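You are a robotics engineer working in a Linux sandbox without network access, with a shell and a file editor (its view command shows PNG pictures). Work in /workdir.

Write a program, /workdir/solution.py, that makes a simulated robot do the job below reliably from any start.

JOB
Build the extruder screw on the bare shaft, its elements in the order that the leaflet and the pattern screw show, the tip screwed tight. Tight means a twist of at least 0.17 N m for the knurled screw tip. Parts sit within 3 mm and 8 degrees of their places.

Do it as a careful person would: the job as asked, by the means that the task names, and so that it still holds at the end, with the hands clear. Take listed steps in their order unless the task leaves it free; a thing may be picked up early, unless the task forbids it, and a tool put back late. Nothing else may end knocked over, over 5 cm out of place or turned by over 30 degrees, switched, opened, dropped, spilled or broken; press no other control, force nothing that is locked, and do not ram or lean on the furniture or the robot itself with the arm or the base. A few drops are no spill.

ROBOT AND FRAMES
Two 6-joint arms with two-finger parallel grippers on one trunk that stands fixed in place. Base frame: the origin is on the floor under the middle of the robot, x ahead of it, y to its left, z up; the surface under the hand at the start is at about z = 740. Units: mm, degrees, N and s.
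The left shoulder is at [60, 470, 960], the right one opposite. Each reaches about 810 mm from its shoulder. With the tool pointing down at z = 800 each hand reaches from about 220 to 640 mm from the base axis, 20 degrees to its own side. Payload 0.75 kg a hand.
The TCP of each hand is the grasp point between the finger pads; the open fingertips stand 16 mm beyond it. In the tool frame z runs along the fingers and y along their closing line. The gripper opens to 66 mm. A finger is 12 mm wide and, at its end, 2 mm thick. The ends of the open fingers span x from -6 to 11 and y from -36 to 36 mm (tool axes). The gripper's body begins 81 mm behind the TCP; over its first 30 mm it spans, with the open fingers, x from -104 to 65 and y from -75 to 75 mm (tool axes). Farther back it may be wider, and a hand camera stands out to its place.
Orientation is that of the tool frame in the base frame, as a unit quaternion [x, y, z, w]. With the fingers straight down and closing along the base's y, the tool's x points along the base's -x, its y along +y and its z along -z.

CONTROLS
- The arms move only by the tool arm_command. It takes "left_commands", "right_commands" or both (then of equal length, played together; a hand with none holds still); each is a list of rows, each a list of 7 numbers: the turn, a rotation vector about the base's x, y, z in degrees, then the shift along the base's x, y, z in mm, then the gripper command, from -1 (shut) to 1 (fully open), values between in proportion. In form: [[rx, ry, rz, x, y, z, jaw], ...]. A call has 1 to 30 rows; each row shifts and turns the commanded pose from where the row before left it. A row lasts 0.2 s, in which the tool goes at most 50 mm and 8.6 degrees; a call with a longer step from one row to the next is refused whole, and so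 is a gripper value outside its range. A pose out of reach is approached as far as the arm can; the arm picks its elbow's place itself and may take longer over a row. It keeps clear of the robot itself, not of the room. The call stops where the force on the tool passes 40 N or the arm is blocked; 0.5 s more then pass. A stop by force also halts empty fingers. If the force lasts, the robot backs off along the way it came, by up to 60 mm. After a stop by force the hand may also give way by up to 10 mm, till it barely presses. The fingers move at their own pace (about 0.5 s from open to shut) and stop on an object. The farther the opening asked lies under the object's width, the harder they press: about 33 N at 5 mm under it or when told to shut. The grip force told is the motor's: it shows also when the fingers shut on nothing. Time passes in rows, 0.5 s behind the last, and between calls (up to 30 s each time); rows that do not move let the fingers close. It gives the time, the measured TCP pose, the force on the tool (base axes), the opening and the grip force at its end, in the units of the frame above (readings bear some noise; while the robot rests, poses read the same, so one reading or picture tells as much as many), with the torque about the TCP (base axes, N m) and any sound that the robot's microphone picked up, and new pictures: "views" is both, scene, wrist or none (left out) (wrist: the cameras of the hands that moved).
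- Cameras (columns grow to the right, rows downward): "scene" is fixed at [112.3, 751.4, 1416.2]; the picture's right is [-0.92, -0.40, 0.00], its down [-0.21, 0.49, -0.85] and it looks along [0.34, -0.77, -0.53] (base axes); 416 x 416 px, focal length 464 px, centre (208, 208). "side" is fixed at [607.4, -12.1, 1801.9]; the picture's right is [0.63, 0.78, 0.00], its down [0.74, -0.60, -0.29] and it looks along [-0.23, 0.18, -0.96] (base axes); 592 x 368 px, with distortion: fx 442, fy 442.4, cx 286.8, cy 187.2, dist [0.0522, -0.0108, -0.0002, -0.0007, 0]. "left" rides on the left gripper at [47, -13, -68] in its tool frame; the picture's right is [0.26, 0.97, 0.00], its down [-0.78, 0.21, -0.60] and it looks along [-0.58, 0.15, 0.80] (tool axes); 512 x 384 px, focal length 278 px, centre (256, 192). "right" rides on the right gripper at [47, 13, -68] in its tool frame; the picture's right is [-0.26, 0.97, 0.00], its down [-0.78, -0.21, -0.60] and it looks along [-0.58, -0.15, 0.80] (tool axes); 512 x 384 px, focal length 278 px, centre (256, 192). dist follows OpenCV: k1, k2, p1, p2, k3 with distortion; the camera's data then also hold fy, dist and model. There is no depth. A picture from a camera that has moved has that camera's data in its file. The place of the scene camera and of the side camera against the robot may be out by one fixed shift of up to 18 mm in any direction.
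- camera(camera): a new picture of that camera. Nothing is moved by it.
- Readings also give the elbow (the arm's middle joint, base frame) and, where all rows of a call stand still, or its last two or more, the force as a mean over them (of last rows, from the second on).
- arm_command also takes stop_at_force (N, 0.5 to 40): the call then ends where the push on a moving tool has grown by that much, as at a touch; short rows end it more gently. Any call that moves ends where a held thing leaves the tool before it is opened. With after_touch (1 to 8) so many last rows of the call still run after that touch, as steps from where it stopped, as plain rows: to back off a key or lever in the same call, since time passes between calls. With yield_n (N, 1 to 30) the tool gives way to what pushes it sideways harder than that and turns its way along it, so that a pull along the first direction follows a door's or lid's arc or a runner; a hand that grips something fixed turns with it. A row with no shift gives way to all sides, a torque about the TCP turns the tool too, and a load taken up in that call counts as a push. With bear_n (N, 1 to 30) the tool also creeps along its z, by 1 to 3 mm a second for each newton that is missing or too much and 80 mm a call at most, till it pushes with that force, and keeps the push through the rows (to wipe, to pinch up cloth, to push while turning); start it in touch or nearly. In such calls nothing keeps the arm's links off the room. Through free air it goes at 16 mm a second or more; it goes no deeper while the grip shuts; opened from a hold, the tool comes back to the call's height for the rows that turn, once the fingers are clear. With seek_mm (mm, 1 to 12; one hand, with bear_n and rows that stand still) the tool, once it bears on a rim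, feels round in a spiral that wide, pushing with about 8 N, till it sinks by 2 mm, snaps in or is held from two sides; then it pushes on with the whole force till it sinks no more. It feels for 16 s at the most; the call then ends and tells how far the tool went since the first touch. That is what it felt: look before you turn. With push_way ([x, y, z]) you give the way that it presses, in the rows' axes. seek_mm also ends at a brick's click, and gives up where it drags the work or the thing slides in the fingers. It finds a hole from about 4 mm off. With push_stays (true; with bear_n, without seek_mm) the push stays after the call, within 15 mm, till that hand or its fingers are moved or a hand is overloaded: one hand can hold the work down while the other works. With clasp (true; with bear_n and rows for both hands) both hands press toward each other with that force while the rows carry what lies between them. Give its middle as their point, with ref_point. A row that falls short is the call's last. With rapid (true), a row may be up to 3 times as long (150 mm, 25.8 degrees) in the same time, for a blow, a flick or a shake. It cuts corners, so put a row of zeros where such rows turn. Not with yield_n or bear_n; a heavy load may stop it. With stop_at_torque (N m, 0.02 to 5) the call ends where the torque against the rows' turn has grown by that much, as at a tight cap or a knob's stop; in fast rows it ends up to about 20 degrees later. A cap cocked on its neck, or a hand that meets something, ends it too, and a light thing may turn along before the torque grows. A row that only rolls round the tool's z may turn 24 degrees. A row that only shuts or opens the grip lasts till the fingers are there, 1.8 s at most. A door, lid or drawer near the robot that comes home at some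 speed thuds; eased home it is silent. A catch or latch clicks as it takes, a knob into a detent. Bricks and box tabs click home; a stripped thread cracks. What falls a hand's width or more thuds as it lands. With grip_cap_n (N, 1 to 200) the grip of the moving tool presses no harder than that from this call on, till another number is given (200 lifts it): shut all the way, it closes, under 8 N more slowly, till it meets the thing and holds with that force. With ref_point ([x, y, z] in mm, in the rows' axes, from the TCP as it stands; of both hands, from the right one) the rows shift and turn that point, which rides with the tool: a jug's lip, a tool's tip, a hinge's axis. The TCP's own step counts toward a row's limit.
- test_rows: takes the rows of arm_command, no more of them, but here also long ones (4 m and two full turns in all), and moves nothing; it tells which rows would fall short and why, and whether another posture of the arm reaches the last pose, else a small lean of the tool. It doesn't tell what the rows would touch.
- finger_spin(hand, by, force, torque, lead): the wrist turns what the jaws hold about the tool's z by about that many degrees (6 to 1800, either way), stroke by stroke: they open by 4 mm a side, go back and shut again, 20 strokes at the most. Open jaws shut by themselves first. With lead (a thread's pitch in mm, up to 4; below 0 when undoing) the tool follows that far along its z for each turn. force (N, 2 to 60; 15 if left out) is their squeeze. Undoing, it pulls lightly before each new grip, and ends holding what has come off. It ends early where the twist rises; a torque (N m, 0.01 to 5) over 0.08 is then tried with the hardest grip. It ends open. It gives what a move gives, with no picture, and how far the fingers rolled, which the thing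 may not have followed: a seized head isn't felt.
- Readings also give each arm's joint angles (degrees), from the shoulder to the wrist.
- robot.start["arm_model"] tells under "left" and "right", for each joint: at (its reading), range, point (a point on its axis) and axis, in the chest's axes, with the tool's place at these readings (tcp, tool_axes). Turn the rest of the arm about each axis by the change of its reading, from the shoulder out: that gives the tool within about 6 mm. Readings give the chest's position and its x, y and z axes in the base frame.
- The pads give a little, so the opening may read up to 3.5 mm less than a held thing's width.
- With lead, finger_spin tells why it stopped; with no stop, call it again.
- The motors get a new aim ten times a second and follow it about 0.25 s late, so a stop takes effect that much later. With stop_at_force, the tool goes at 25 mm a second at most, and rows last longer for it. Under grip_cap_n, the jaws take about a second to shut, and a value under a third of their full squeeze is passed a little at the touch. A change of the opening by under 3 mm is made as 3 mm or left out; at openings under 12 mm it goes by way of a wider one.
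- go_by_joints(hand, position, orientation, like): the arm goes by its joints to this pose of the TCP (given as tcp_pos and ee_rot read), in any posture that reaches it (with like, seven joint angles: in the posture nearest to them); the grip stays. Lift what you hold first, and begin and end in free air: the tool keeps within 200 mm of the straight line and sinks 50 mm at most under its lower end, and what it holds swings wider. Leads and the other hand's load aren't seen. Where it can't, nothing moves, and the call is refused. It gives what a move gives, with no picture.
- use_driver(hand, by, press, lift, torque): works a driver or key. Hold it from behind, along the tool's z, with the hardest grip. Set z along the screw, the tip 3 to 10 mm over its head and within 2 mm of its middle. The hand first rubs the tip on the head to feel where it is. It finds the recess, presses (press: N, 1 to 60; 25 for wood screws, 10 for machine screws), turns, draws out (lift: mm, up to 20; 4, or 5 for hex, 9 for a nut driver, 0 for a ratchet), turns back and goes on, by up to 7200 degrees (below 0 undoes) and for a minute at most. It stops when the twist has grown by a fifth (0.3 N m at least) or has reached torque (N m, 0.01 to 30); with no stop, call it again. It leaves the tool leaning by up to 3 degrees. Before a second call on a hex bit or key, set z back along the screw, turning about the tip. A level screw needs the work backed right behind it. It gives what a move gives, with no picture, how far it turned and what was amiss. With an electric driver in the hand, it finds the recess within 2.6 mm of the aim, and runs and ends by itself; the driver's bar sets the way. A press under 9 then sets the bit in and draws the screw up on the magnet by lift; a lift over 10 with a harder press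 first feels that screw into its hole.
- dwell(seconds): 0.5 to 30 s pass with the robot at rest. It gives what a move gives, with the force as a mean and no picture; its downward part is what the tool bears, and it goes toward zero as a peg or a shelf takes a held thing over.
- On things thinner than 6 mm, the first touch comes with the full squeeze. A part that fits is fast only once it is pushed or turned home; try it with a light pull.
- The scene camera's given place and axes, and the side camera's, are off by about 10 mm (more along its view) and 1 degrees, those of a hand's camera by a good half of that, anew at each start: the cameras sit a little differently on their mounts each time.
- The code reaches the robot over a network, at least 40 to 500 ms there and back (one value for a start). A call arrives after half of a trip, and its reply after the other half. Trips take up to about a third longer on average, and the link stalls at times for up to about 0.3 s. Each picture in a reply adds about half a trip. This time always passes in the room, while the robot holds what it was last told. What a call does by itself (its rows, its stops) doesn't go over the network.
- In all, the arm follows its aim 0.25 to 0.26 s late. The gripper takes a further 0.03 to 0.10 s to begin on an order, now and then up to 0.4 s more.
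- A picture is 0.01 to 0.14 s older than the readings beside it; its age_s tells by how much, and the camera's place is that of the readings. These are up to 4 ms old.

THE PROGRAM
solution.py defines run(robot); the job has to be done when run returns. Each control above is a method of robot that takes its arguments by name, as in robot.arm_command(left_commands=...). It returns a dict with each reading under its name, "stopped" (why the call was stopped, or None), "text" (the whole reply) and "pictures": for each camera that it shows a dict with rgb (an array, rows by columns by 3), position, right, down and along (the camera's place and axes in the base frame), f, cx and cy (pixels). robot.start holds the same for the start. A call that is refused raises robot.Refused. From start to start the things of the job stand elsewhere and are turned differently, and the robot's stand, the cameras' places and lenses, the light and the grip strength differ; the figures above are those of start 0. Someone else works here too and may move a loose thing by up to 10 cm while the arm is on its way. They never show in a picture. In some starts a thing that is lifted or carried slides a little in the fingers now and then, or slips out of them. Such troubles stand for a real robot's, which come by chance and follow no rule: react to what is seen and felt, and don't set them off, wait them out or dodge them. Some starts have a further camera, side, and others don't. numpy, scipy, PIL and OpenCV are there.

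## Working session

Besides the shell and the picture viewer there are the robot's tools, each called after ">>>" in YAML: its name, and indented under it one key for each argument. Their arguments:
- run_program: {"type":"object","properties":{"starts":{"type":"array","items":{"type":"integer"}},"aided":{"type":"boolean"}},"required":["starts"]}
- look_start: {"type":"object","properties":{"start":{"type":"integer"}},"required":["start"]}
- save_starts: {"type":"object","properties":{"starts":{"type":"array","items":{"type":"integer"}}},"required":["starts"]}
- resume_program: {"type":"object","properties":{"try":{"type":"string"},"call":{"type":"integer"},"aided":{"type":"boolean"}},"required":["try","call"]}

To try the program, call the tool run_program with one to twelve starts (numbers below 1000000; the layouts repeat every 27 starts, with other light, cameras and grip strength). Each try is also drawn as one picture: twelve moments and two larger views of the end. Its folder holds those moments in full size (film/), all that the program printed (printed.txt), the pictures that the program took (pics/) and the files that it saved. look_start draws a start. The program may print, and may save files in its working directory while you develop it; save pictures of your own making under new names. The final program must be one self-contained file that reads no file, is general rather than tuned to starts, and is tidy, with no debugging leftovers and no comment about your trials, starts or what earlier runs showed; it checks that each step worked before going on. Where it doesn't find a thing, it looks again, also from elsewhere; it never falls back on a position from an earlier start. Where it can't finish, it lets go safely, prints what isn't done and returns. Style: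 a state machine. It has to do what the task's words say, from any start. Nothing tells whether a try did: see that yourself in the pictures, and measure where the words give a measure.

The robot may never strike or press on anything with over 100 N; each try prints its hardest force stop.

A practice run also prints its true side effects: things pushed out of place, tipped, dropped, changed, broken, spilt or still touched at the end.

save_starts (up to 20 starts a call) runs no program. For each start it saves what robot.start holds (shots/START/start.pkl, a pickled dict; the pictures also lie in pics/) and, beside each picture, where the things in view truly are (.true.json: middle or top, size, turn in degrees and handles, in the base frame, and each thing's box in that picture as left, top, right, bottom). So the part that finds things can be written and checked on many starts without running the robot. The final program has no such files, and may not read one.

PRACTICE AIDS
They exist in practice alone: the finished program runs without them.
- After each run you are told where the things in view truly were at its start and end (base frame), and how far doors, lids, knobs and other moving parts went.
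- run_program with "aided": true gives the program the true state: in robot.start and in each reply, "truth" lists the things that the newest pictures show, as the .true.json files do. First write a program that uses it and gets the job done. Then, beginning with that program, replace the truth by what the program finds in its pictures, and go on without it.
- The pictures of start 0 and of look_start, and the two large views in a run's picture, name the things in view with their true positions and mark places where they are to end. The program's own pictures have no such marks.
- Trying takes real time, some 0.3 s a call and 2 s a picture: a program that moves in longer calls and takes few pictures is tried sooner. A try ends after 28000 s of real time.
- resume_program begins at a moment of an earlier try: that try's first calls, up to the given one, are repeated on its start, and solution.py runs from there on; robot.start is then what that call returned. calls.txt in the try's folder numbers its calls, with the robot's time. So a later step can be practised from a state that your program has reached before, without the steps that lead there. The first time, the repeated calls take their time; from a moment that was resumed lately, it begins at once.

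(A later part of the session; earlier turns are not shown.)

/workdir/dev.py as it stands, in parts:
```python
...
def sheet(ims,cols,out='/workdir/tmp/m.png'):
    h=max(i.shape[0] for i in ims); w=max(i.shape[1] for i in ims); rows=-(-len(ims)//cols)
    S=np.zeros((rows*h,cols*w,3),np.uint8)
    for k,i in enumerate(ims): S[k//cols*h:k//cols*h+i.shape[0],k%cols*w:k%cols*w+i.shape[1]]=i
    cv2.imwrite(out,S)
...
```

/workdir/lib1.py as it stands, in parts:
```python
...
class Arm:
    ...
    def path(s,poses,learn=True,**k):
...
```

>>> run_program:
  starts: [100,101,102,103,104,105,106,107,108]
  aided: false

```text
start 100: the program ran to its end; ended at 1717 s after 950 calls; force stops 0; side effects: none; picture: runs/043_start100/film.png
truly, at the start (base frame, mm): feed element middle [323.0, 126.0, 752.0], turned 87.0 degrees; feed element middle [522.0, -128.0, 752.0], turned 16.0 degrees; metering element middle [590.0, -105.0, 748.0], turned -63.0 degrees; kneading block middle [287.0, 238.0, 750.0], turned 42.0 degrees; kneading block middle [608.0, -254.0, 750.0], turned 67.0 degrees; reverse element middle [506.0, 164.0, 746.0], turned 73.0 degrees; feed element middle [462.0, -125.0, 752.0], turned 164.0 degrees; metering element middle [561.0, 119.0, 748.0], turned 137.0 degrees; toothed mixer middle [425.0, -336.0, 747.0], turned -78.0 degrees; metering element middle [445.0, 136.0, 748.0], turned -70.0 degrees; metering element middle [600.0, -24.0, 748.0], turned -99.0 degrees; knurled screw tip middle [393.0, -245.0, 752.0], turned 4.0 degrees
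truly, at the end (base frame, mm): feed element middle [490.0, 0.0, 892.0], turned 90.0 degrees; feed element middle [490.0, 0.0, 800.0], turned 89.0 degrees; metering element middle [490.0, 0.0, 820.0], turned -90.0 degrees; kneading block middle [490.0, 0.0, 858.0], turned 90.0 degrees; kneading block middle [490.0, 0.0, 838.0], turned 90.0 degrees; reverse element middle [490.0, 0.0, 874.0], turned 90.0 degrees; feed element middle [490.0, 0.0, 776.0], turned -90.0 degrees; metering element middle [490.0, 0.0, 912.0], turned 89.0 degrees; toothed mixer middle [490.0, 0.0, 927.0], turned -90.0 degrees; metering element middle [490.0, 0.0, 942.0], turned -91.0 degrees; metering element middle [490.0, 0.0, 958.0], turned -90.0 degrees; knurled screw tip middle [490.0, 0.0, 980.0], turned 127.0 degrees
pick: the kneading is no longer where it was
The screw is built and its tip is tight.

start 101: the program ran to its end; ended at 2024 s after 978 calls; force stops 0; side effects: none; picture: runs/043_start101/film.png
truly, at the start (base frame, mm): feed element middle [522.0, 385.0, 752.0], turned -170.0 degrees; feed element middle [342.0, -119.0, 752.0], turned -101.0 degrees; metering element middle [366.0, -257.0, 748.0], turned 46.0 degrees; kneading block middle [543.0, 144.0, 750.0], turned 12.0 degrees; kneading block middle [489.0, 8.0, 750.0], turned -95.0 degrees; reverse element middle [291.0, 25.0, 746.0], turned 127.0 degrees; feed element middle [285.0, -98.0, 752.0], turned 13.0 degrees; metering element middle [493.0, 63.0, 748.0], turned 20.0 degrees; toothed mixer middle [263.0, -28.0, 747.0], turned 74.0 degrees; metering element middle [359.0, -8.0, 748.0], turned 160.0 degrees; metering element middle [314.0, 102.0, 748.0], turned 66.0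 degrees; knurled screw tip middle [291.0, 163.0, 752.0], turned -14.0 degrees
truly, at the end (base frame, mm): feed element middle [390.0, 100.0, 776.0], turned -90.0 degrees; feed element middle [390.0, 100.0, 892.0], turned -91.0 degrees; metering element middle [390.0, 100.0, 958.0], turned 90.0 degrees; kneading block middle [390.0, 100.0, 838.0], turned -91.0 degrees; kneading block middle [390.0, 100.0, 858.0], turned -91.0 degrees; reverse element middle [390.0, 100.0, 874.0], turned 90.0 degrees; feed element middle [390.0, 100.0, 800.0], turned 90.0 degrees; metering element middle [390.0, 100.0, 942.0], turned 90.0 degrees; toothed mixer middle [390.0, 100.0, 927.0], turned 90.0 degrees; metering element middle [390.0, 100.0, 820.0], turned 90.0 degrees; metering element middle [390.0, 100.0, 912.0], turned -89.0 degrees; knurled screw tip middle [390.0, 100.0, 980.0], turned -84.0 degrees
The screw is built and its tip is tight.

start 102: the program ran to its end; ended at 1687 s after 935 calls; force stops 0; side effects: none; picture: runs/043_start102/film.png
truly, at the start (base frame, mm): feed element middle [296.0, 8.0, 752.0], turned 145.0 degrees; feed element middle [476.0, 113.0, 752.0], turned -74.0 degrees; metering element middle [469.0, -63.0, 748.0], turned 137.0 degrees; kneading block middle [349.0, 154.0, 750.0], turned 73.0 degrees; kneading block middle [397.0, -180.0, 750.0], turned -122.0 degrees; reverse element middle [373.0, 206.0, 746.0], turned 168.0 degrees; feed element middle [254.0, 66.0, 752.0], turned 149.0 degrees; metering element middle [345.0, 301.0, 748.0], turned 20.0 degrees; toothed mixer middle [224.0, -13.0, 747.0], turned 39.0 degrees; metering element middle [258.0, 131.0, 748.0], turned 111.0 degrees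; metering element middle [384.0, -63.0, 748.0], turned 144.0 degrees; knurled screw tip middle [486.0, -124.0, 752.0], turned 105.0 degrees
truly, at the end (base frame, mm): feed element middle [390.0, 50.0, 800.0], turned 91.0 degrees; feed element middle [390.0, 50.0, 776.0], turned -89.0 degrees; metering element middle [390.0, 50.0, 958.0], turned 90.0 degrees; kneading block middle [390.0, 50.0, 838.0], turned -87.0 degrees; kneading block middle [390.0, 50.0, 858.0], turned -90.0 degrees; reverse element middle [390.0, 50.0, 874.0], turned -90.0 degrees; feed element middle [390.0, 50.0, 892.0], turned -90.0 degrees; metering element middle [390.0, 50.0, 820.0], turned 90.0 degrees; toothed mixer middle [390.0, 50.0, 927.0], turned 90.0 degrees; metering element middle [390.0, 50.0, 912.0], turned -90.0 degrees; metering element middle [390.0, 50.0, 942.0], turned 89.0 degrees; knurled screw tip middle [390.0, 50.0, 980.0], turned 81.0 degrees
The screw is built and its tip is tight.

start 103: the program ran to its end; ended at 1753 s after 941 calls; force stops 0; side effects: none; picture: runs/043_start103/film.png
truly, at the start (base frame, mm): feed element middle [456.0, 190.0, 752.0], turned 158.0 degrees; feed element middle [391.0, -466.0, 752.0], turned -83.0 degrees; metering element middle [282.0, -213.0, 748.0], turned 86.0 degrees; kneading block middle [547.0, -151.0, 750.0], turned -33.0 degrees; kneading block middle [324.0, -579.0, 750.0], turned -64.0 degrees; reverse element middle [347.0, -6.0, 746.0], turned 3.0 degrees; feed element middle [332.0, -90.0, 752.0], turned 44.0 degrees; metering element middle [535.0, -65.0, 748.0], turned 18.0 degrees; toothed mixer middle [350.0, -283.0, 747.0], turned 19.0 degrees; metering element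 middle [276.0, -27.0, 748.0], turned -53.0 degrees; metering element middle [287.0, -272.0, 748.0], turned -148.0 degrees; knurled screw tip middle [401.0, -38.0, 752.0], turned -138.0 degrees
truly, at the end (base frame, mm): feed element middle [390.0, -200.0, 892.0], turned -90.0 degrees; feed element middle [390.0, -200.0, 800.0], turned 90.0 degrees; metering element middle [390.0, -200.0, 912.0], turned -91.0 degrees; kneading block middle [390.0, -200.0, 858.0], turned -90.0 degrees; kneading block middle [390.0, -200.0, 838.0], turned 90.0 degrees; reverse element middle [390.0, -200.0, 874.0], turned -90.0 degrees; feed element middle [390.0, -200.0, 776.0], turned 90.0 degrees; metering element middle [390.0, -200.0, 958.0], turned 90.0 degrees; toothed mixer middle [390.0, -200.0, 927.0], turned -90.0 degrees; metering element middle [390.0, -200.0, 820.0], turned 90.0 degrees; metering element middle [390.0, -200.0, 942.0], turned -90.0 degrees; knurled screw tip middle [390.0, -200.0, 980.0], turned 174.0 degrees
The screw is built and its tip is tight.

start 104: the program ran to its end; ended at 1744 s after 918 calls; force stops 0; side effects: none; picture: runs/043_start104/film.png
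truly, at the start (base frame, mm): feed element middle [388.0, 67.0, 752.0], turned 70.0 degrees; feed element middle [527.0, 237.0, 752.0], turned -170.0 degrees; metering element middle [556.0, 184.0, 748.0], turned -138.0 degrees; kneading block middle [625.0, 89.0, 750.0], turned -175.0 degrees; kneading block middle [313.0, 160.0, 750.0], turned 166.0 degrees; reverse element middle [606.0, 205.0, 746.0], turned 80.0 degrees; feed element middle [346.0, -50.0, 752.0], turned 54.0 degrees; metering element middle [314.0, 343.0, 748.0], turned 83.0 degrees; toothed mixer middle [496.0, -33.0, 747.0], turned 13.0 degrees; metering element middle [405.0, 230.0, 748.0], turned 92.0 degrees; metering element middle [395.0, 382.0, 748.0], turned 62.0 degrees; knurled screw tip middle [452.0, 42.0, 752.0], turned -36.0 degrees
truly, at the end (base frame, mm): feed element middle [440.0, 150.0, 892.0], turned -91.0 degrees; feed element middle [440.0, 150.0, 776.0], turned -89.0 degrees; metering element middle [440.0, 150.0, 942.0], turned -91.0 degrees; kneading block middle [440.0, 150.0, 858.0], turned -90.0 degrees; kneading block middle [440.0, 150.0, 838.0], turned 90.0 degrees; reverse element middle [440.0, 150.0, 874.0], turned 89.0 degrees; feed element middle [440.0, 150.0, 800.0], turned 91.0 degrees; metering element middle [440.0, 150.0, 912.0], turned -90.0 degrees; toothed mixer middle [440.0, 150.0, 927.0], turned 89.0 degrees; metering element middle [440.0, 150.0, 958.0], turned -90.0 degrees; metering element middle [440.0, 150.0, 820.0], turned -89.0 degrees; knurled screw tip middle [440.0, 150.0, 980.0], turned 83.0 degrees
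The screw is built and its tip is tight.

start 105: the program ran to its end; ended at 2068 s after 1152 calls; force stops 0; side effects: none; picture: runs/043_start105/film.png
truly, at the start (base frame, mm): feed element middle [557.0, 93.0, 752.0], turned -3.0 degrees; feed element middle [399.0, -257.0, 752.0], turned 141.0 degrees; metering element middle [491.0, 137.0, 748.0], turned -167.0 degrees; kneading block middle [445.0, 248.0, 750.0], turned -37.0 degrees; kneading block middle [547.0, -337.0, 750.0], turned -119.0 degrees; reverse element middle [257.0, 16.0, 746.0], turned -108.0 degrees; feed element middle [328.0, -292.0, 752.0], turned -120.0 degrees; metering element middle [317.0, 79.0, 748.0], turned -174.0 degrees; toothed mixer middle [501.0, -94.0, 747.0], turned -78.0 degrees; metering element middle [346.0, 222.0, 748.0], turned 130.0 degrees; metering element middle [602.0, -27.0, 748.0], turned -121.0 degrees; knurled screw tip middle [281.0, -190.0, 752.0], turned 173.0 degrees
truly, at the end (base frame, mm): feed element middle [440.0, 0.0, 892.0], turned -92.0 degrees; feed element middle [440.0, 0.0, 776.0], turned -90.0 degrees; metering element middle [440.0, 0.0, 912.0], turned -89.0 degrees; kneading block middle [440.0, 0.0, 838.0], turned 90.0 degrees; kneading block middle [440.0, 0.0, 858.0], turned -89.0 degrees; reverse element middle [440.0, 0.0, 874.0], turned 93.0 degrees; feed element middle [440.0, 0.0, 800.0], turned -90.0 degrees; metering element middle [440.0, 0.0, 820.0], turned -90.0 degrees; toothed mixer middle [440.0, 0.0, 927.0], turned -89.0 degrees; metering element middle [440.0, 0.0, 942.0], turned 90.0 degrees; metering element middle [440.0, 0.0, 958.0], turned -90.0 degrees; knurled screw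 tip middle [440.0, 0.0, 980.0], turned -132.0 degrees
pick: the feed is no longer where it was
pick: right arm: stopped in row 8 (right hand): the held thing left the tool; the commanded pose is now the measured one
thread: the tip's thread doesn't take
thread: the tip's thread doesn't take
pick: right arm: stopped in row 8 (right hand): the held thing left the tool; the commanded pose is now the measured one
The screw is built and its tip is tight.

start 106: the program ran to its end; ended at 1585 s after 908 calls; force stops 0; side effects: none; picture: runs/043_start106/film.png
truly, at the start (base frame, mm): feed element middle [440.0, 245.0, 752.0], turned -123.0 degrees; feed element middle [568.0, -248.0, 752.0], turned 139.0 degrees; metering element middle [339.0, -170.0, 748.0], turned 179.0 degrees; kneading block middle [478.0, 88.0, 750.0], turned -33.0 degrees; kneading block middle [377.0, -50.0, 750.0], turned 69.0 degrees; reverse element middle [411.0, 68.0, 746.0], turned 60.0 degrees; feed element middle [649.0, -324.0, 752.0], turned 171.0 degrees; metering element middle [294.0, 124.0, 748.0], turned -43.0 degrees; toothed mixer middle [421.0, 7.0, 747.0], turned -92.0 degrees; metering element middle [490.0, -199.0, 748.0], turned 76.0 degrees; metering element middle [612.0, 125.0, 748.0], turned 164.0 degrees; knurled screw tip middle [432.0, -229.0, 752.0], turned -82.0 degrees
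truly, at the end (base frame, mm): feed element middle [490.0, -50.0, 892.0], turned -90.0 degrees; feed element middle [490.0, -50.0, 776.0], turned 90.0 degrees; metering element middle [490.0, -50.0, 820.0], turned -90.0 degrees; kneading block middle [490.0, -50.0, 858.0], turned -86.0 degrees; kneading block middle [490.0, -50.0, 838.0], turned 90.0 degrees; reverse element middle [490.0, -50.0, 874.0], turned 90.0 degrees; feed element middle [490.0, -50.0, 800.0], turned -90.0 degrees; metering element middle [490.0, -50.0, 912.0], turned -90.0 degrees; toothed mixer middle [490.0, -50.0, 927.0], turned -90.0 degrees; metering element middle [490.0, -50.0, 942.0], turned 90.0 degrees; metering element middle [490.0, -50.0, 958.0], turned 90.0 degrees; knurled screw tip middle [490.0, -50.0, 980.0], turned 37.0 degrees
The screw is built and its tip is tight.

start 107: the program ran to its end; ended at 1952 s after 1020 calls; force stops 0; side effects: none; picture: runs/043_start107/film.png
truly, at the start (base frame, mm): feed element middle [532.0, -43.0, 752.0], turned -43.0 degrees; feed element middle [352.0, -221.0, 752.0], turned -10.0 degrees; metering element middle [405.0, -22.0, 748.0], turned 49.0 degrees; kneading block middle [342.0, 86.0, 750.0], turned -159.0 degrees; kneading block middle [579.0, -100.0, 750.0], turned -61.0 degrees; reverse element middle [305.0, 219.0, 746.0], turned -173.0 degrees; feed element middle [422.0, -265.0, 752.0], turned 143.0 degrees; metering element middle [221.0, 75.0, 748.0], turned 130.0 degrees; toothed mixer middle [485.0, -312.0, 747.0], turned 3.0 degrees; metering element middle [304.0, -29.0, 748.0], turned -143.0 degrees; metering element middle [469.0, 148.0, 748.0], turned -56.0 degrees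; knurled screw tip middle [303.0, -202.0, 752.0], turned 7.0 degrees
truly, at the end (base frame, mm): feed element middle [390.0, -100.0, 892.0], turned -90.0 degrees; feed element middle [390.0, -100.0, 800.0], turned -92.0 degrees; metering element middle [390.0, -100.0, 942.0], turned 89.0 degrees; kneading block middle [390.0, -100.0, 838.0], turned -90.0 degrees; kneading block middle [390.0, -100.0, 858.0], turned -90.0 degrees; reverse element middle [390.0, -100.0, 874.0], turned -90.0 degrees; feed element middle [390.0, -100.0, 776.0], turned 90.0 degrees; metering element middle [390.0, -100.0, 912.0], turned 90.0 degrees; toothed mixer middle [390.0, -100.0, 927.0], turned 90.0 degrees; metering element middle [390.0, -100.0, 820.0], turned -90.0 degrees; metering element middle [390.0, -100.0, 958.0], turned 90.0 degrees; knurled screw tip middle [390.0, -100.0, 980.0], turned 27.0 degrees
thread: the mixer sits badly in the fingers
pick: left arm: stopped in row 7 (left hand): the held thing left the tool; the commanded pose is now the measured one
The screw is built and its tip is tight.

start 108: the program ran to its end; ended at 1689 s after 953 calls; force stops 0; side effects: none; picture: runs/043_start108/film.png
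truly, at the start (base frame, mm): feed element middle [485.0, 143.0, 752.0], turned -129.0 degrees; feed element middle [300.0, 28.0, 752.0], turned 28.0 degrees; metering element middle [443.0, 315.0, 748.0], turned -72.0 degrees; kneading block middle [337.0, 249.0, 750.0], turned 27.0 degrees; kneading block middle [227.0, 26.0, 750.0], turned 66.0 degrees; reverse element middle [366.0, -90.0, 746.0], turned 53.0 degrees; feed element middle [403.0, -23.0, 752.0], turned -144.0 degrees; metering element middle [404.0, 208.0, 748.0], turned -106.0 degrees; toothed mixer middle [258.0, 170.0, 747.0], turned 8.0 degrees; metering element middle [476.0, 37.0, 748.0], turned 91.0 degrees; metering element middle [533.0, 159.0, 748.0], turned -173.0 degrees; knurled screw tip middle [474.0, -197.0, 752.0], turned -162.0 degrees
truly, at the end (base frame, mm): feed element middle [390.0, 100.0, 800.0], turned -90.0 degrees; feed element middle [390.0, 100.0, 776.0], turned 90.0 degrees; metering element middle [390.0, 100.0, 820.0], turned 90.0 degrees; kneading block middle [390.0, 100.0, 838.0], turned -91.0 degrees; kneading block middle [390.0, 100.0, 858.0], turned 89.0 degrees; reverse element middle [390.0, 100.0, 874.0], turned 89.0 degrees; feed element middle [390.0, 100.0, 892.0], turned -91.0 degrees; metering element middle [390.0, 100.0, 912.0], turned -91.0 degrees; toothed mixer middle [390.0, 100.0, 927.0], turned 89.0 degrees; metering element middle [390.0, 100.0, 958.0], turned 89.0 degrees; metering element middle [390.0, 100.0, 942.0], turned -91.0 degrees; knurled screw tip middle [390.0, 100.0, 980.0], turned 72.0 degrees
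pick: the metering is no longer where it was
The screw is built and its tip is tight.
```

```bash
cd /workdir; ls runs/043_start105 | head; head -c 600 runs/043_start105/printed.txt; grep -c . runs/043_start105/calls.txt; grep -ih "sound\|thud\|crack\|click" runs/043_start*/calls.txt | cut -c1-160 | head -10
```

```text
calls.txt
film
film.png
pics
printed.txt
solution.py
pick: the feed is no longer where it was
pick: right arm: stopped in row 8 (right hand): the held thing left the tool; the commanded pose is now the measured one
thread: the tip's thread doesn't take
thread: the tip's thread doesn't take
pick: right arm: stopped in row 8 (right hand): the held thing left the tool; the commanded pose is now the measured one
The screw is built and its tip is tight.
1152
```

View /workdir/runs/043_start105/film.png

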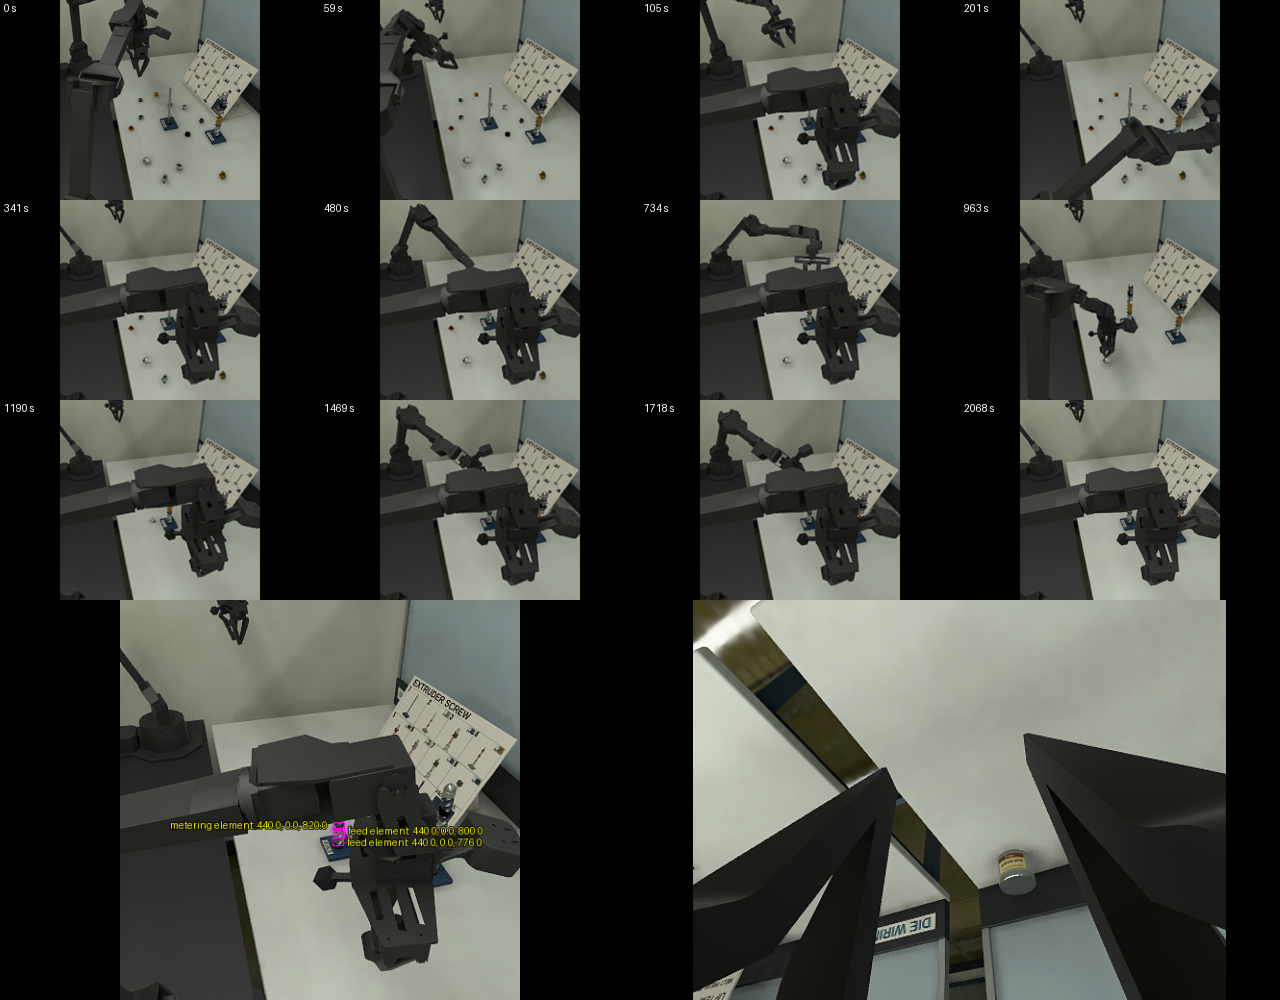

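```bash
cd /workdir; cat > tmp/k.py <<'E'
from dev import *
import glob
ims=[]
for s in range(100,109):
    f=sorted(glob.glob(f'/workdir/runs/043_start{s}/pics/*.png'),key=lambda p:int(os.path.basename(p).split('_')[0]))[-1]
    im=cv2.imread(f)[...,::-1]
    ims.append(cv2.resize(im[120:384,110:410],None,fx=1.3,fy=1.3))
sheet(ims,3)
E
./py tmp/k.py; grep -l "doesn't take" runs/*/out.txt; for f in $(grep -l "doesn't take" runs/04*/out.txt); do echo $f; grep -n -B12 "doesn't take" $f | cut -c1-170 | head -60; done
```

```text
runs/037_start2/out.txt
runs/037_start8/out.txt
runs/041_start81/out.txt
runs/042_start59/out.txt
runs/041_start81/out.txt
246-lifted 22.7
247-STATE thread 549 77
248-grip tip 0.5 0.5 0.6 [ 0.66  0.1  -0.55] [ 0.02 -0.05  0.01]
249-grip tip 0.58 0.58 0.61 [ 0.76  0.14 -0.21] [ 0.03  0.32 -0.  ]
250-shaft [390.22 102.71 750.  ] [-0.1  -0.14  0.24]
251-hover [0.49 0.98 5.76]
252-lower [390.12 102.57 969.44] [-0.26  1.88  8.07] [-0.3, -0.2, 7.8]
253-spiral 0 [-0.22  1.43  1.45] [5.1, 13.4, -0.1]
254-spiral 180 [-0.32  0.75 -0.07] [-6.5, -15.2, 2.0]
255-spiral 360 [-0.5  -0.21 -2.19] [7.8, 17.7, -0.2]
256-lower [389.62 102.36 971.05] [0.27 0.23 2.8 ] [-4.3, -15.1, -1.0]
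257-lower [389.89 102.59 981.85] [ 0.27 -0.1   0.37] [-2.3, -7.7, -5.2]
258:TROUBLE the tip's thread doesn't take
259-STATE recover 567 78
260-STATE thread 569 78
261-grip tip 0.57 0.57 0.63 [0.38 0.22 0.06] [-0.17  3.73  0.64]
262-grip tip 0.66 0.66 0.63 [ 0.2   0.23 -0.16] [ 0.01  0.97 -0.01]
263-shaft [390.2  102.68 750.  ] [-0.09 -0.09  0.21]
264-hover [-0.28  0.31  5.06]
265-lower [390.11 102.59 969.41] [0.42 1.32 5.65] [-1.1, 2.2, 7.6]
266-spiral 0 [ 0.26 -0.   -2.56] [5.3, 15.0, -1.6]
267-lower [390.37 102.59 970.65] [-0.14  0.31  2.92] [-4.5, -14.6, 2.0]
268-lower [390.22 102.9  981.57] [0.6  0.38 1.65] [1.6, 6.0, -4.8]
269:TROUBLE the tip's thread doesn't take
runs/042_start59/out.txt
243-lifted 22.3
244-STATE thread 597 126
245-grip tip 0.32 0.42 0.62 [ 1.42 -1.12  0.35] [ 0.06  0.41 -0.05]
246-grip tip 0.39 0.49 0.62 [-0.37 -1.28 -0.01] [-0.07  0.54  0.05]
247-shaft [430.53  99.57 750.  ] [-0.27 -1.24 -1.45]
248-hover [ 1.09 -1.14  5.92]
249-lower [430.26  98.33 967.75] [0.83 0.49 8.4 ] [-0.5, -2.2, 7.7]
250-spiral 0 [0.47 0.32 1.85] [11.4, 12.2, 3.5]
251-spiral 180 [-0.98 -0.38  0.28] [-13.6, -13.8, 3.6]
252-spiral 360 [-1.45 -0.93 -0.92] [9.0, 9.7, 0.5]
253-lower [428.81  97.4  970.63] [-0.72  0.    2.46] [10.2, 12.0, -1.5]
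254-lower [428.09  97.41 981.09] [-1.65 -0.62 -2.32] [1.9, 2.5, -7.0]
255:TROUBLE the tip's thread doesn't take
--
259-grip tip 0.37 0.37 0.64 [ 0.52 -0.85 -0.01] [-0.04 -0.1  -0.  ]
260-shaft [430.61  99.52 750.  ] [ 0.08 -0.81 -1.5 ]
261-hover [-0.12 -0.63  3.3 ]
262-lower [430.69  98.71 967.7 ] [1.07 1.7  8.59] [4.7, 3.4, 8.9]
263-spiral 0 [-0.44  0.68  1.97] [11.4, 11.5, 0.6]
264-spiral 180 [0.65 1.41 1.67] [-9.3, -9.9, 3.9]
265-spiral 360 [-0.42  0.73  2.  ] [10.1, 11.9, -0.5]
266-spiral 540 [0.05 1.3  1.63] [-8.9, -9.3, 4.4]
267-spiral 720 [-1.3   0.17  1.79] [11.7, 11.2, 0.2]
268-spiral 900 [-1.56  1.96 -0.51] [-12.6, -13.9, 4.2]
269-lower [429.14 100.67 970.99] [-0.1   0.66  3.62] [9.9, 9.7, -3.9]
270-lower [429.04 101.33 982.61] [ 0.26 -0.63 -0.71] [2.0, 2.4, -6.4]
271:TROUBLE the tip's thread doesn't take
```

View /workdir/tmp/m.png

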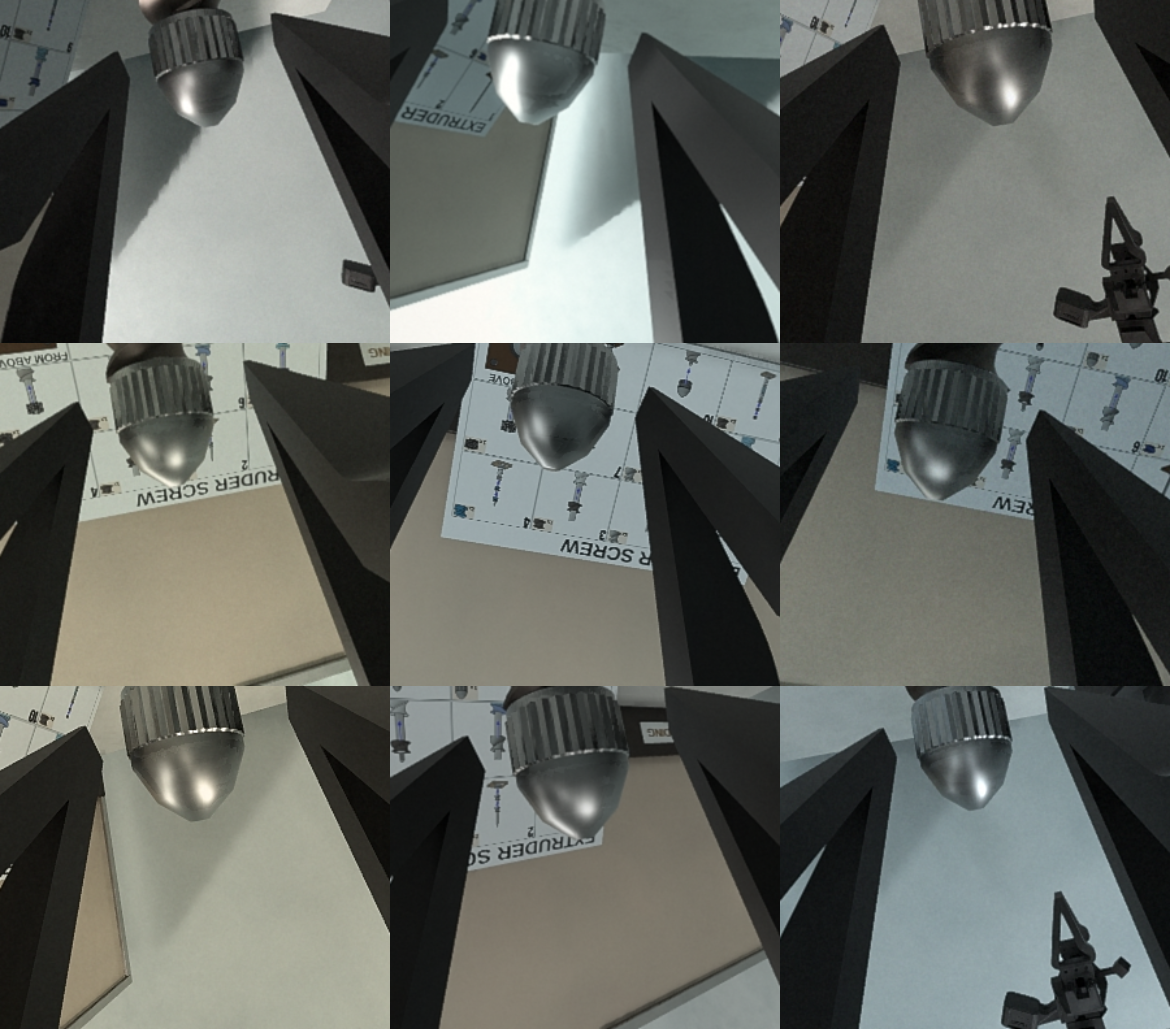

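>>> run_program:
  starts: [109,110,111,112,113,114,115,116,117]
  aided: false

```text
start 109: the program ran to its end; ended at 1708 s after 917 calls; force stops 0; side effects: none; picture: runs/044_start109/film.png
truly, at the start (base frame, mm): feed element middle [485.0, 310.0, 752.0], turned -177.0 degrees; feed element middle [477.0, 111.0, 752.0], turned -139.0 degrees; metering element middle [287.0, 409.0, 748.0], turned -19.0 degrees; kneading block middle [506.0, 186.0, 750.0], turned -56.0 degrees; kneading block middle [292.0, 183.0, 750.0], turned 76.0 degrees; reverse element middle [211.0, 248.0, 746.0], turned 42.0 degrees; feed element middle [348.0, -155.0, 752.0], turned -170.0 degrees; metering element middle [258.0, 326.0, 748.0], turned -22.0 degrees; toothed mixer middle [361.0, 48.0, 747.0], turned -29.0 degrees; metering element middle [345.0, 316.0, 748.0], turned -115.0 degrees; metering element middle [543.0, 415.0, 748.0], turned 175.0 degrees; knurled screw tip middle [289.0, -99.0, 752.0], turned 80.0 degrees
truly, at the end (base frame, mm): feed element middle [390.0, 200.0, 776.0], turned -90.0 degrees; feed element middle [390.0, 200.0, 800.0], turned 90.0 degrees; metering element middle [390.0, 200.0, 958.0], turned 89.0 degrees; kneading block middle [390.0, 200.0, 858.0], turned -90.0 degrees; kneading block middle [390.0, 200.0, 838.0], turned -91.0 degrees; reverse element middle [390.0, 200.0, 874.0], turned -90.0 degrees; feed element middle [390.0, 200.0, 892.0], turned -89.0 degrees; metering element middle [390.0, 200.0, 942.0], turned 90.0 degrees; toothed mixer middle [390.0, 200.0, 927.0], turned -89.0 degrees; metering element middle [390.0, 200.0, 912.0], turned -90.0 degrees; metering element middle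 [390.0, 200.0, 820.0], turned -90.0 degrees; knurled screw tip middle [390.0, 200.0, 980.0], turned 64.0 degrees
pick: the kneading is no longer where it was
The screw is built and its tip is tight.

start 110: the program ran to its end; ended at 2293 s after 1113 calls; force stops 0; side effects: none; picture: runs/044_start110/film.png
truly, at the start (base frame, mm): feed element middle [428.0, -79.0, 752.0], turned -94.0 degrees; feed element middle [572.0, 26.0, 752.0], turned 159.0 degrees; metering element middle [521.0, -111.0, 748.0], turned 70.0 degrees; kneading block middle [392.0, -167.0, 750.0], turned 179.0 degrees; kneading block middle [448.0, -157.0, 750.0], turned 46.0 degrees; reverse element middle [507.0, 130.0, 746.0], turned -151.0 degrees; feed element middle [395.0, -224.0, 752.0], turned 23.0 degrees; metering element middle [486.0, 211.0, 748.0], turned 109.0 degrees; toothed mixer middle [483.0, -57.0, 747.0], turned -96.0 degrees; metering element middle [301.0, 107.0, 748.0], turned 168.0 degrees; metering element middle [374.0, 47.0, 748.0], turned -134.0 degrees; knurled screw tip middle [610.0, 175.0, 752.0], turned -65.0 degrees
truly, at the end (base frame, mm): feed element middle [490.0, 50.0, 776.0], turned -90.0 degrees; feed element middle [490.0, 50.0, 892.0], turned 91.0 degrees; metering element middle [490.0, 50.0, 958.0], turned 89.0 degrees; kneading block middle [490.0, 50.0, 838.0], turned -89.0 degrees; kneading block middle [490.0, 50.0, 858.0], turned 91.0 degrees; reverse element middle [490.0, 50.0, 874.0], turned -89.0 degrees; feed element middle [490.0, 50.0, 800.0], turned -90.0 degrees; metering element middle [490.0, 50.0, 942.0], turned 91.0 degrees; toothed mixer middle [490.0, 50.0, 927.0], turned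 -89.0 degrees; metering element middle [490.0, 50.0, 912.0], turned -89.0 degrees; knurled screw tip middle [490.0, 50.0, 980.0], turned 53.0 degrees
thread: the mixer sits badly in the fingers
The screw is built and its tip is tight.

start 111: the program ran to its end; ended at 1835 s after 973 calls; force stops 0; side effects: none; picture: runs/044_start111/film.png
truly, at the start (base frame, mm): feed element middle [451.0, 380.0, 752.0], turned 131.0 degrees; feed element middle [415.0, -135.0, 752.0], turned -124.0 degrees; metering element middle [312.0, -5.0, 748.0], turned -63.0 degrees; kneading block middle [555.0, 121.0, 750.0], turned -153.0 degrees; kneading block middle [291.0, 132.0, 750.0], turned -179.0 degrees; reverse element middle [417.0, 150.0, 746.0], turned -179.0 degrees; feed element middle [293.0, -88.0, 752.0], turned 81.0 degrees; metering element middle [338.0, 201.0, 748.0], turned 60.0 degrees; toothed mixer middle [505.0, 79.0, 747.0], turned -99.0 degrees; metering element middle [392.0, -55.0, 748.0], turned -60.0 degrees; metering element middle [422.0, 303.0, 748.0], turned 25.0 degrees; knurled screw tip middle [402.0, -204.0, 752.0], turned 24.0 degrees
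truly, at the end (base frame, mm): feed element middle [390.0, 50.0, 776.0], turned -90.0 degrees; feed element middle [390.0, 50.0, 892.0], turned -92.0 degrees; metering element middle [390.0, 50.0, 942.0], turned -91.0 degrees; kneading block middle [390.0, 50.0, 858.0], turned -91.0 degrees; kneading block middle [390.0, 50.0, 838.0], turned 92.0 degrees; reverse element middle [390.0, 50.0, 874.0], turned -91.0 degrees; feed element middle [390.0, 50.0, 800.0], turned 90.0 degrees; metering element middle [390.0, 50.0, 912.0], turned -91.0 degrees; toothed mixer middle [390.0, 50.0, 927.0], turned -91.0 degrees; metering element middle [390.0, 50.0, 958.0], turned -91.0 degrees; metering element middle [390.0, 50.0, 820.0], turned 90.0 degrees; knurled screw tip middle [390.0, 50.0, 980.0], turned 40.0 degrees
thread: the tip's thread doesn't take
The screw is built and its tip is tight.

start 112: the program ran to its end; ended at 1711 s after 921 calls; force stops 0; side effects: none; picture: runs/044_start112/film.png
truly, at the start (base frame, mm): feed element middle [230.0, 60.0, 752.0], turned -110.0 degrees; feed element middle [332.0, -186.0, 752.0], turned 97.0 degrees; metering element middle [201.0, -53.0, 748.0], turned -52.0 degrees; kneading block middle [308.0, 16.0, 750.0], turned 36.0 degrees; kneading block middle [370.0, 53.0, 750.0], turned -160.0 degrees; reverse element middle [474.0, 68.0, 746.0], turned -152.0 degrees; feed element middle [292.0, -124.0, 752.0], turned 145.0 degrees; metering element middle [258.0, 184.0, 748.0], turned 142.0 degrees; toothed mixer middle [487.0, -100.0, 747.0], turned 153.0 degrees; metering element middle [415.0, 139.0, 748.0], turned -109.0 degrees; metering element middle [330.0, 136.0, 748.0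], turned 26.0 degrees; knurled screw tip middle [518.0, -200.0, 752.0], turned -42.0 degrees
truly, at the end (base frame, mm): feed element middle [390.0, -50.0, 892.0], turned 90.0 degrees; feed element middle [390.0, -50.0, 800.0], turned -90.0 degrees; metering element middle [390.0, -50.0, 820.0], turned -91.0 degrees; kneading block middle [390.0, -50.0, 838.0], turned 90.0 degrees; kneading block middle [390.0, -50.0, 858.0], turned -93.0 degrees; reverse element middle [390.0, -50.0, 874.0], turned -89.0 degrees; feed element middle [390.0, -50.0, 776.0], turned -89.0 degrees; metering element middle [390.0, -50.0, 958.0], turned -90.0 degrees; toothed mixer middle [390.0, -50.0, 927.0], turned 90.0 degrees; metering element middle [390.0, -50.0, 942.0], turned -92.0 degrees; metering element middle [390.0, -50.0, 912.0], turned 90.0 degrees; knurled screw tip middle [390.0, -50.0, 980.0], turned 166.0 degrees
The screw is built and its tip is tight.

start 113: the program ran to its end; ended at 1762 s after 872 calls; force stops 0; side effects: none; picture: runs/044_start113/film.png
truly, at the start (base frame, mm): feed element middle [386.0, 31.0, 752.0], turned 3.0 degrees; feed element middle [511.0, -57.0, 752.0], turned -14.0 degrees; metering element middle [458.0, 200.0, 748.0], turned 147.0 degrees; kneading block middle [341.0, 19.0, 750.0], turned 85.0 degrees; kneading block middle [442.0, -12.0, 750.0], turned -109.0 degrees; reverse element middle [335.0, 122.0, 746.0], turned -15.0 degrees; feed element middle [508.0, -3.0, 752.0], turned 178.0 degrees; metering element middle [397.0, 311.0, 748.0], turned -8.0 degrees; toothed mixer middle [262.0, 169.0, 747.0], turned -14.0 degrees; metering element middle [318.0, 299.0, 748.0], turned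 -22.0 degrees; metering element middle [422.0, 407.0, 748.0], turned 35.0 degrees; knurled screw tip middle [444.0, -89.0, 752.0], turned -53.0 degrees
truly, at the end (base frame, mm): feed element middle [440.0, 100.0, 776.0], turned -90.0 degrees; feed element middle [440.0, 100.0, 892.0], turned -90.0 degrees; metering element middle [440.0, 100.0, 958.0], turned -91.0 degrees; kneading block middle [440.0, 100.0, 838.0], turned 90.0 degrees; kneading block middle [440.0, 100.0, 858.0], turned -89.0 degrees; reverse element middle [440.0, 100.0, 874.0], turned -90.0 degrees; feed element middle [440.0, 100.0, 800.0], turned 90.0 degrees; metering element middle [440.0, 100.0, 820.0], turned 90.0 degrees; toothed mixer middle [440.0, 100.0, 927.0], turned 89.0 degrees; metering element middle [440.0, 100.0, 942.0], turned 89.0 degrees; metering element middle [440.0, 100.0, 912.0], turned 88.0 degrees; knurled screw tip middle [440.0, 100.0, 980.0], turned 126.0 degrees
The screw is built and its tip is tight.

start 114: the program ran to its end; ended at 1902 s after 955 calls; force stops 0; side effects: none; picture: runs/044_start114/film.png
truly, at the start (base frame, mm): feed element middle [363.0, -131.0, 752.0], turned 120.0 degrees; feed element middle [516.0, -157.0, 752.0], turned 133.0 degrees; metering element middle [532.0, 174.0, 748.0], turned -23.0 degrees; kneading block middle [465.0, 198.0, 750.0], turned -104.0 degrees; kneading block middle [302.0, -170.0, 750.0], turned 48.0 degrees; reverse element middle [408.0, 176.0, 746.0], turned 5.0 degrees; feed element middle [539.0, -76.0, 752.0], turned 165.0 degrees; metering element middle [522.0, 279.0, 748.0], turned -8.0 degrees; toothed mixer middle [399.0, -35.0, 747.0], turned 49.0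 degrees; metering element middle [323.0, 299.0, 748.0], turned 57.0 degrees; metering element middle [590.0, -37.0, 748.0], turned 23.0 degrees; knurled screw tip middle [354.0, -187.0, 752.0], turned 142.0 degrees
truly, at the end (base frame, mm): feed element middle [490.0, 0.0, 800.0], turned -93.0 degrees; feed element middle [490.0, 0.0, 776.0], turned 90.0 degrees; metering element middle [490.0, 0.0, 942.0], turned -91.0 degrees; kneading block middle [490.0, 0.0, 838.0], turned -90.0 degrees; kneading block middle [490.0, 0.0, 858.0], turned 91.0 degrees; reverse element middle [490.0, 0.0, 874.0], turned -89.0 degrees; feed element middle [490.0, 0.0, 892.0], turned 91.0 degrees; metering element middle [490.0, 0.0, 912.0], turned -90.0 degrees; toothed mixer middle [490.0, 0.0, 927.0], turned 90.0 degrees; metering element middle [490.0, 0.0, 820.0], turned 90.0 degrees; metering element middle [490.0, 0.0, 958.0], turned -91.0 degrees; knurled screw tip middle [490.0, 0.0, 980.0], turned 118.0 degrees
pick: right arm: stopped in row 5 (right hand): the held thing left the tool; the commanded pose is now the measured one
The screw is built and its tip is tight.

start 115: the program ran to its end; ended at 2050 s after 1002 calls; force stops 0; side effects: none; picture: runs/044_start115/film.png
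truly, at the start (base frame, mm): feed element middle [547.0, 371.0, 752.0], turned -70.0 degrees; feed element middle [579.0, 163.0, 752.0], turned 24.0 degrees; metering element middle [344.0, -67.0, 748.0], turned 99.0 degrees; kneading block middle [361.0, 43.0, 750.0], turned 147.0 degrees; kneading block middle [358.0, -268.0, 750.0], turned -158.0 degrees; reverse element middle [587.0, -82.0, 746.0], turned 13.0 degrees; feed element middle [508.0, -277.0, 752.0], turned 66.0 degrees; metering element middle [655.0, 251.0, 748.0], turned -73.0 degrees; toothed mixer middle [471.0, -104.0, 747.0], turned -99.0 degrees; metering element middle [408.0, -39.0, 748.0], turned -108.0 degrees; metering element middle [500.0, 192.0, 748.0], turned 111.0 degrees; knurled screw tip middle [441.0, 216.0, 752.0], turned 127.0 degrees
truly, at the end (base frame, mm): feed element middle [490.0, 0.0, 776.0], turned -90.0 degrees; feed element middle [490.0, 0.0, 800.0], turned 90.0 degrees; metering element middle [490.0, 0.0, 820.0], turned 90.0 degrees; kneading block middle [490.0, 0.0, 838.0], turned 90.0 degrees; kneading block middle [490.0, 0.0, 858.0], turned -90.0 degrees; reverse element middle [490.0, 0.0, 874.0], turned 91.0 degrees; feed element middle [490.0, 0.0, 892.0], turned 88.0 degrees; metering element middle [490.0, 0.0, 942.0], turned -90.0 degrees; toothed mixer middle [490.0, 0.0, 927.0], turned -91.0 degrees; metering element middle [490.0, 0.0, 912.0], turned -91.0 degrees; metering element middle [490.0, 0.0, 958.0], turned 88.0 degrees; knurled screw tip middle [490.0, 0.0, 980.0], turned 26.0 degrees
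pick: the feed is no longer where it was
The screw is built and its tip is tight.

start 116: the program ran to its end; ended at 1921 s after 923 calls; force stops 0; side effects: none; picture: runs/044_start116/film.png
truly, at the start (base frame, mm): feed element middle [500.0, -112.0, 752.0], turned 77.0 degrees; feed element middle [472.0, -287.0, 752.0], turned -137.0 degrees; metering element middle [404.0, -370.0, 748.0], turned -107.0 degrees; kneading block middle [285.0, 136.0, 750.0], turned 138.0 degrees; kneading block middle [264.0, -18.0, 750.0], turned -29.0 degrees; reverse element middle [417.0, -12.0, 746.0], turned 83.0 degrees; feed element middle [317.0, -323.0, 752.0], turned -108.0 degrees; metering element middle [315.0, -154.0, 748.0], turned 147.0 degrees; toothed mixer middle [265.0, -375.0, 747.0], turned -101.0 degrees; metering element middle [518.0, 1.0, 748.0], turned -21.0 degrees; metering element middle [237.0, -159.0, 748.0], turned -143.0 degrees; knurled screw tip middle [327.0, -36.0, 752.0], turned -131.0 degrees
truly, at the end (base frame, mm): feed element middle [390.0, -100.0, 892.0], turned 90.0 degrees; feed element middle [390.0, -100.0, 776.0], turned -90.0 degrees; metering element middle [390.0, -100.0, 820.0], turned 90.0 degrees; kneading block middle [390.0, -100.0, 858.0], turned 90.0 degrees; kneading block middle [390.0, -100.0, 838.0], turned -90.0 degrees; reverse element middle [390.0, -100.0, 874.0], turned 90.0 degrees; feed element middle [390.0, -100.0, 800.0], turned 90.0 degrees; metering element middle [390.0, -100.0, 942.0], turned -90.0 degrees; toothed mixer middle [390.0, -100.0, 927.0], turned 90.0 degrees; metering element middle [390.0, -100.0, 958.0], turned -90.0 degrees; metering element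 middle [390.0, -100.0, 912.0], turned 90.0 degrees; knurled screw tip middle [390.0, -100.0, 980.0], turned 149.0 degrees
gather: right arm: a pose is out of reach
gather: right arm: a pose is out of reach
gather: right arm: a pose is out of reach
The screw is built and its tip is tight.

start 117: the program ran to its end; ended at 2049 s after 961 calls; force stops 0; side effects: none; picture: runs/044_start117/film.png
truly, at the start (base frame, mm): feed element middle [442.0, 148.0, 752.0], turned -19.0 degrees; feed element middle [306.0, -76.0, 752.0], turned 175.0 degrees; metering element middle [397.0, -141.0, 748.0], turned 170.0 degrees; kneading block middle [342.0, 219.0, 750.0], turned -67.0 degrees; kneading block middle [292.0, -375.0, 750.0], turned 132.0 degrees; reverse element middle [528.0, -111.0, 746.0], turned -83.0 degrees; feed element middle [247.0, -94.0, 752.0], turned 85.0 degrees; metering element middle [331.0, 124.0, 748.0], turned -159.0 degrees; toothed mixer middle [398.0, -255.0, 747.0], turned 0.0 degrees; metering element middle [254.0, 55.0, 748.0], turned -97.0 degrees; metering element middle [338.0, 54.0, 748.0], turned 136.0 degrees; knurled screw tip middle [456.0, 60.0, 752.0], turned 103.0 degrees
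truly, at the end (base frame, mm): feed element middle [390.0, -50.0, 892.0], turned -90.0 degrees; feed element middle [390.0, -50.0, 800.0], turned -90.0 degrees; metering element middle [390.0, -50.0, 820.0], turned 90.0 degrees; kneading block middle [390.0, -50.0, 858.0], turned -90.0 degrees; kneading block middle [390.0, -50.0, 838.0], turned -89.0 degrees; reverse element middle [390.0, -50.0, 874.0], turned -91.0 degrees; feed element middle [390.0, -50.0, 776.0], turned -90.0 degrees; metering element middle [390.0, -50.0, 912.0], turned -90.0 degrees; toothed mixer middle [390.0, -50.0, 927.0], turned -90.0 degrees; metering element middle [390.0, -50.0, 958.0], turned -90.0 degrees; metering element middle [390.0, -50.0, 942.0], turned 90.0 degrees; knurled screw tip middle [390.0, -50.0, 980.0], turned -17.0 degrees
pick: left arm: stopped in row 8 (left hand): the held thing left the tool; the commanded pose is now the measured one
The screw is built and its tip is tight.
```

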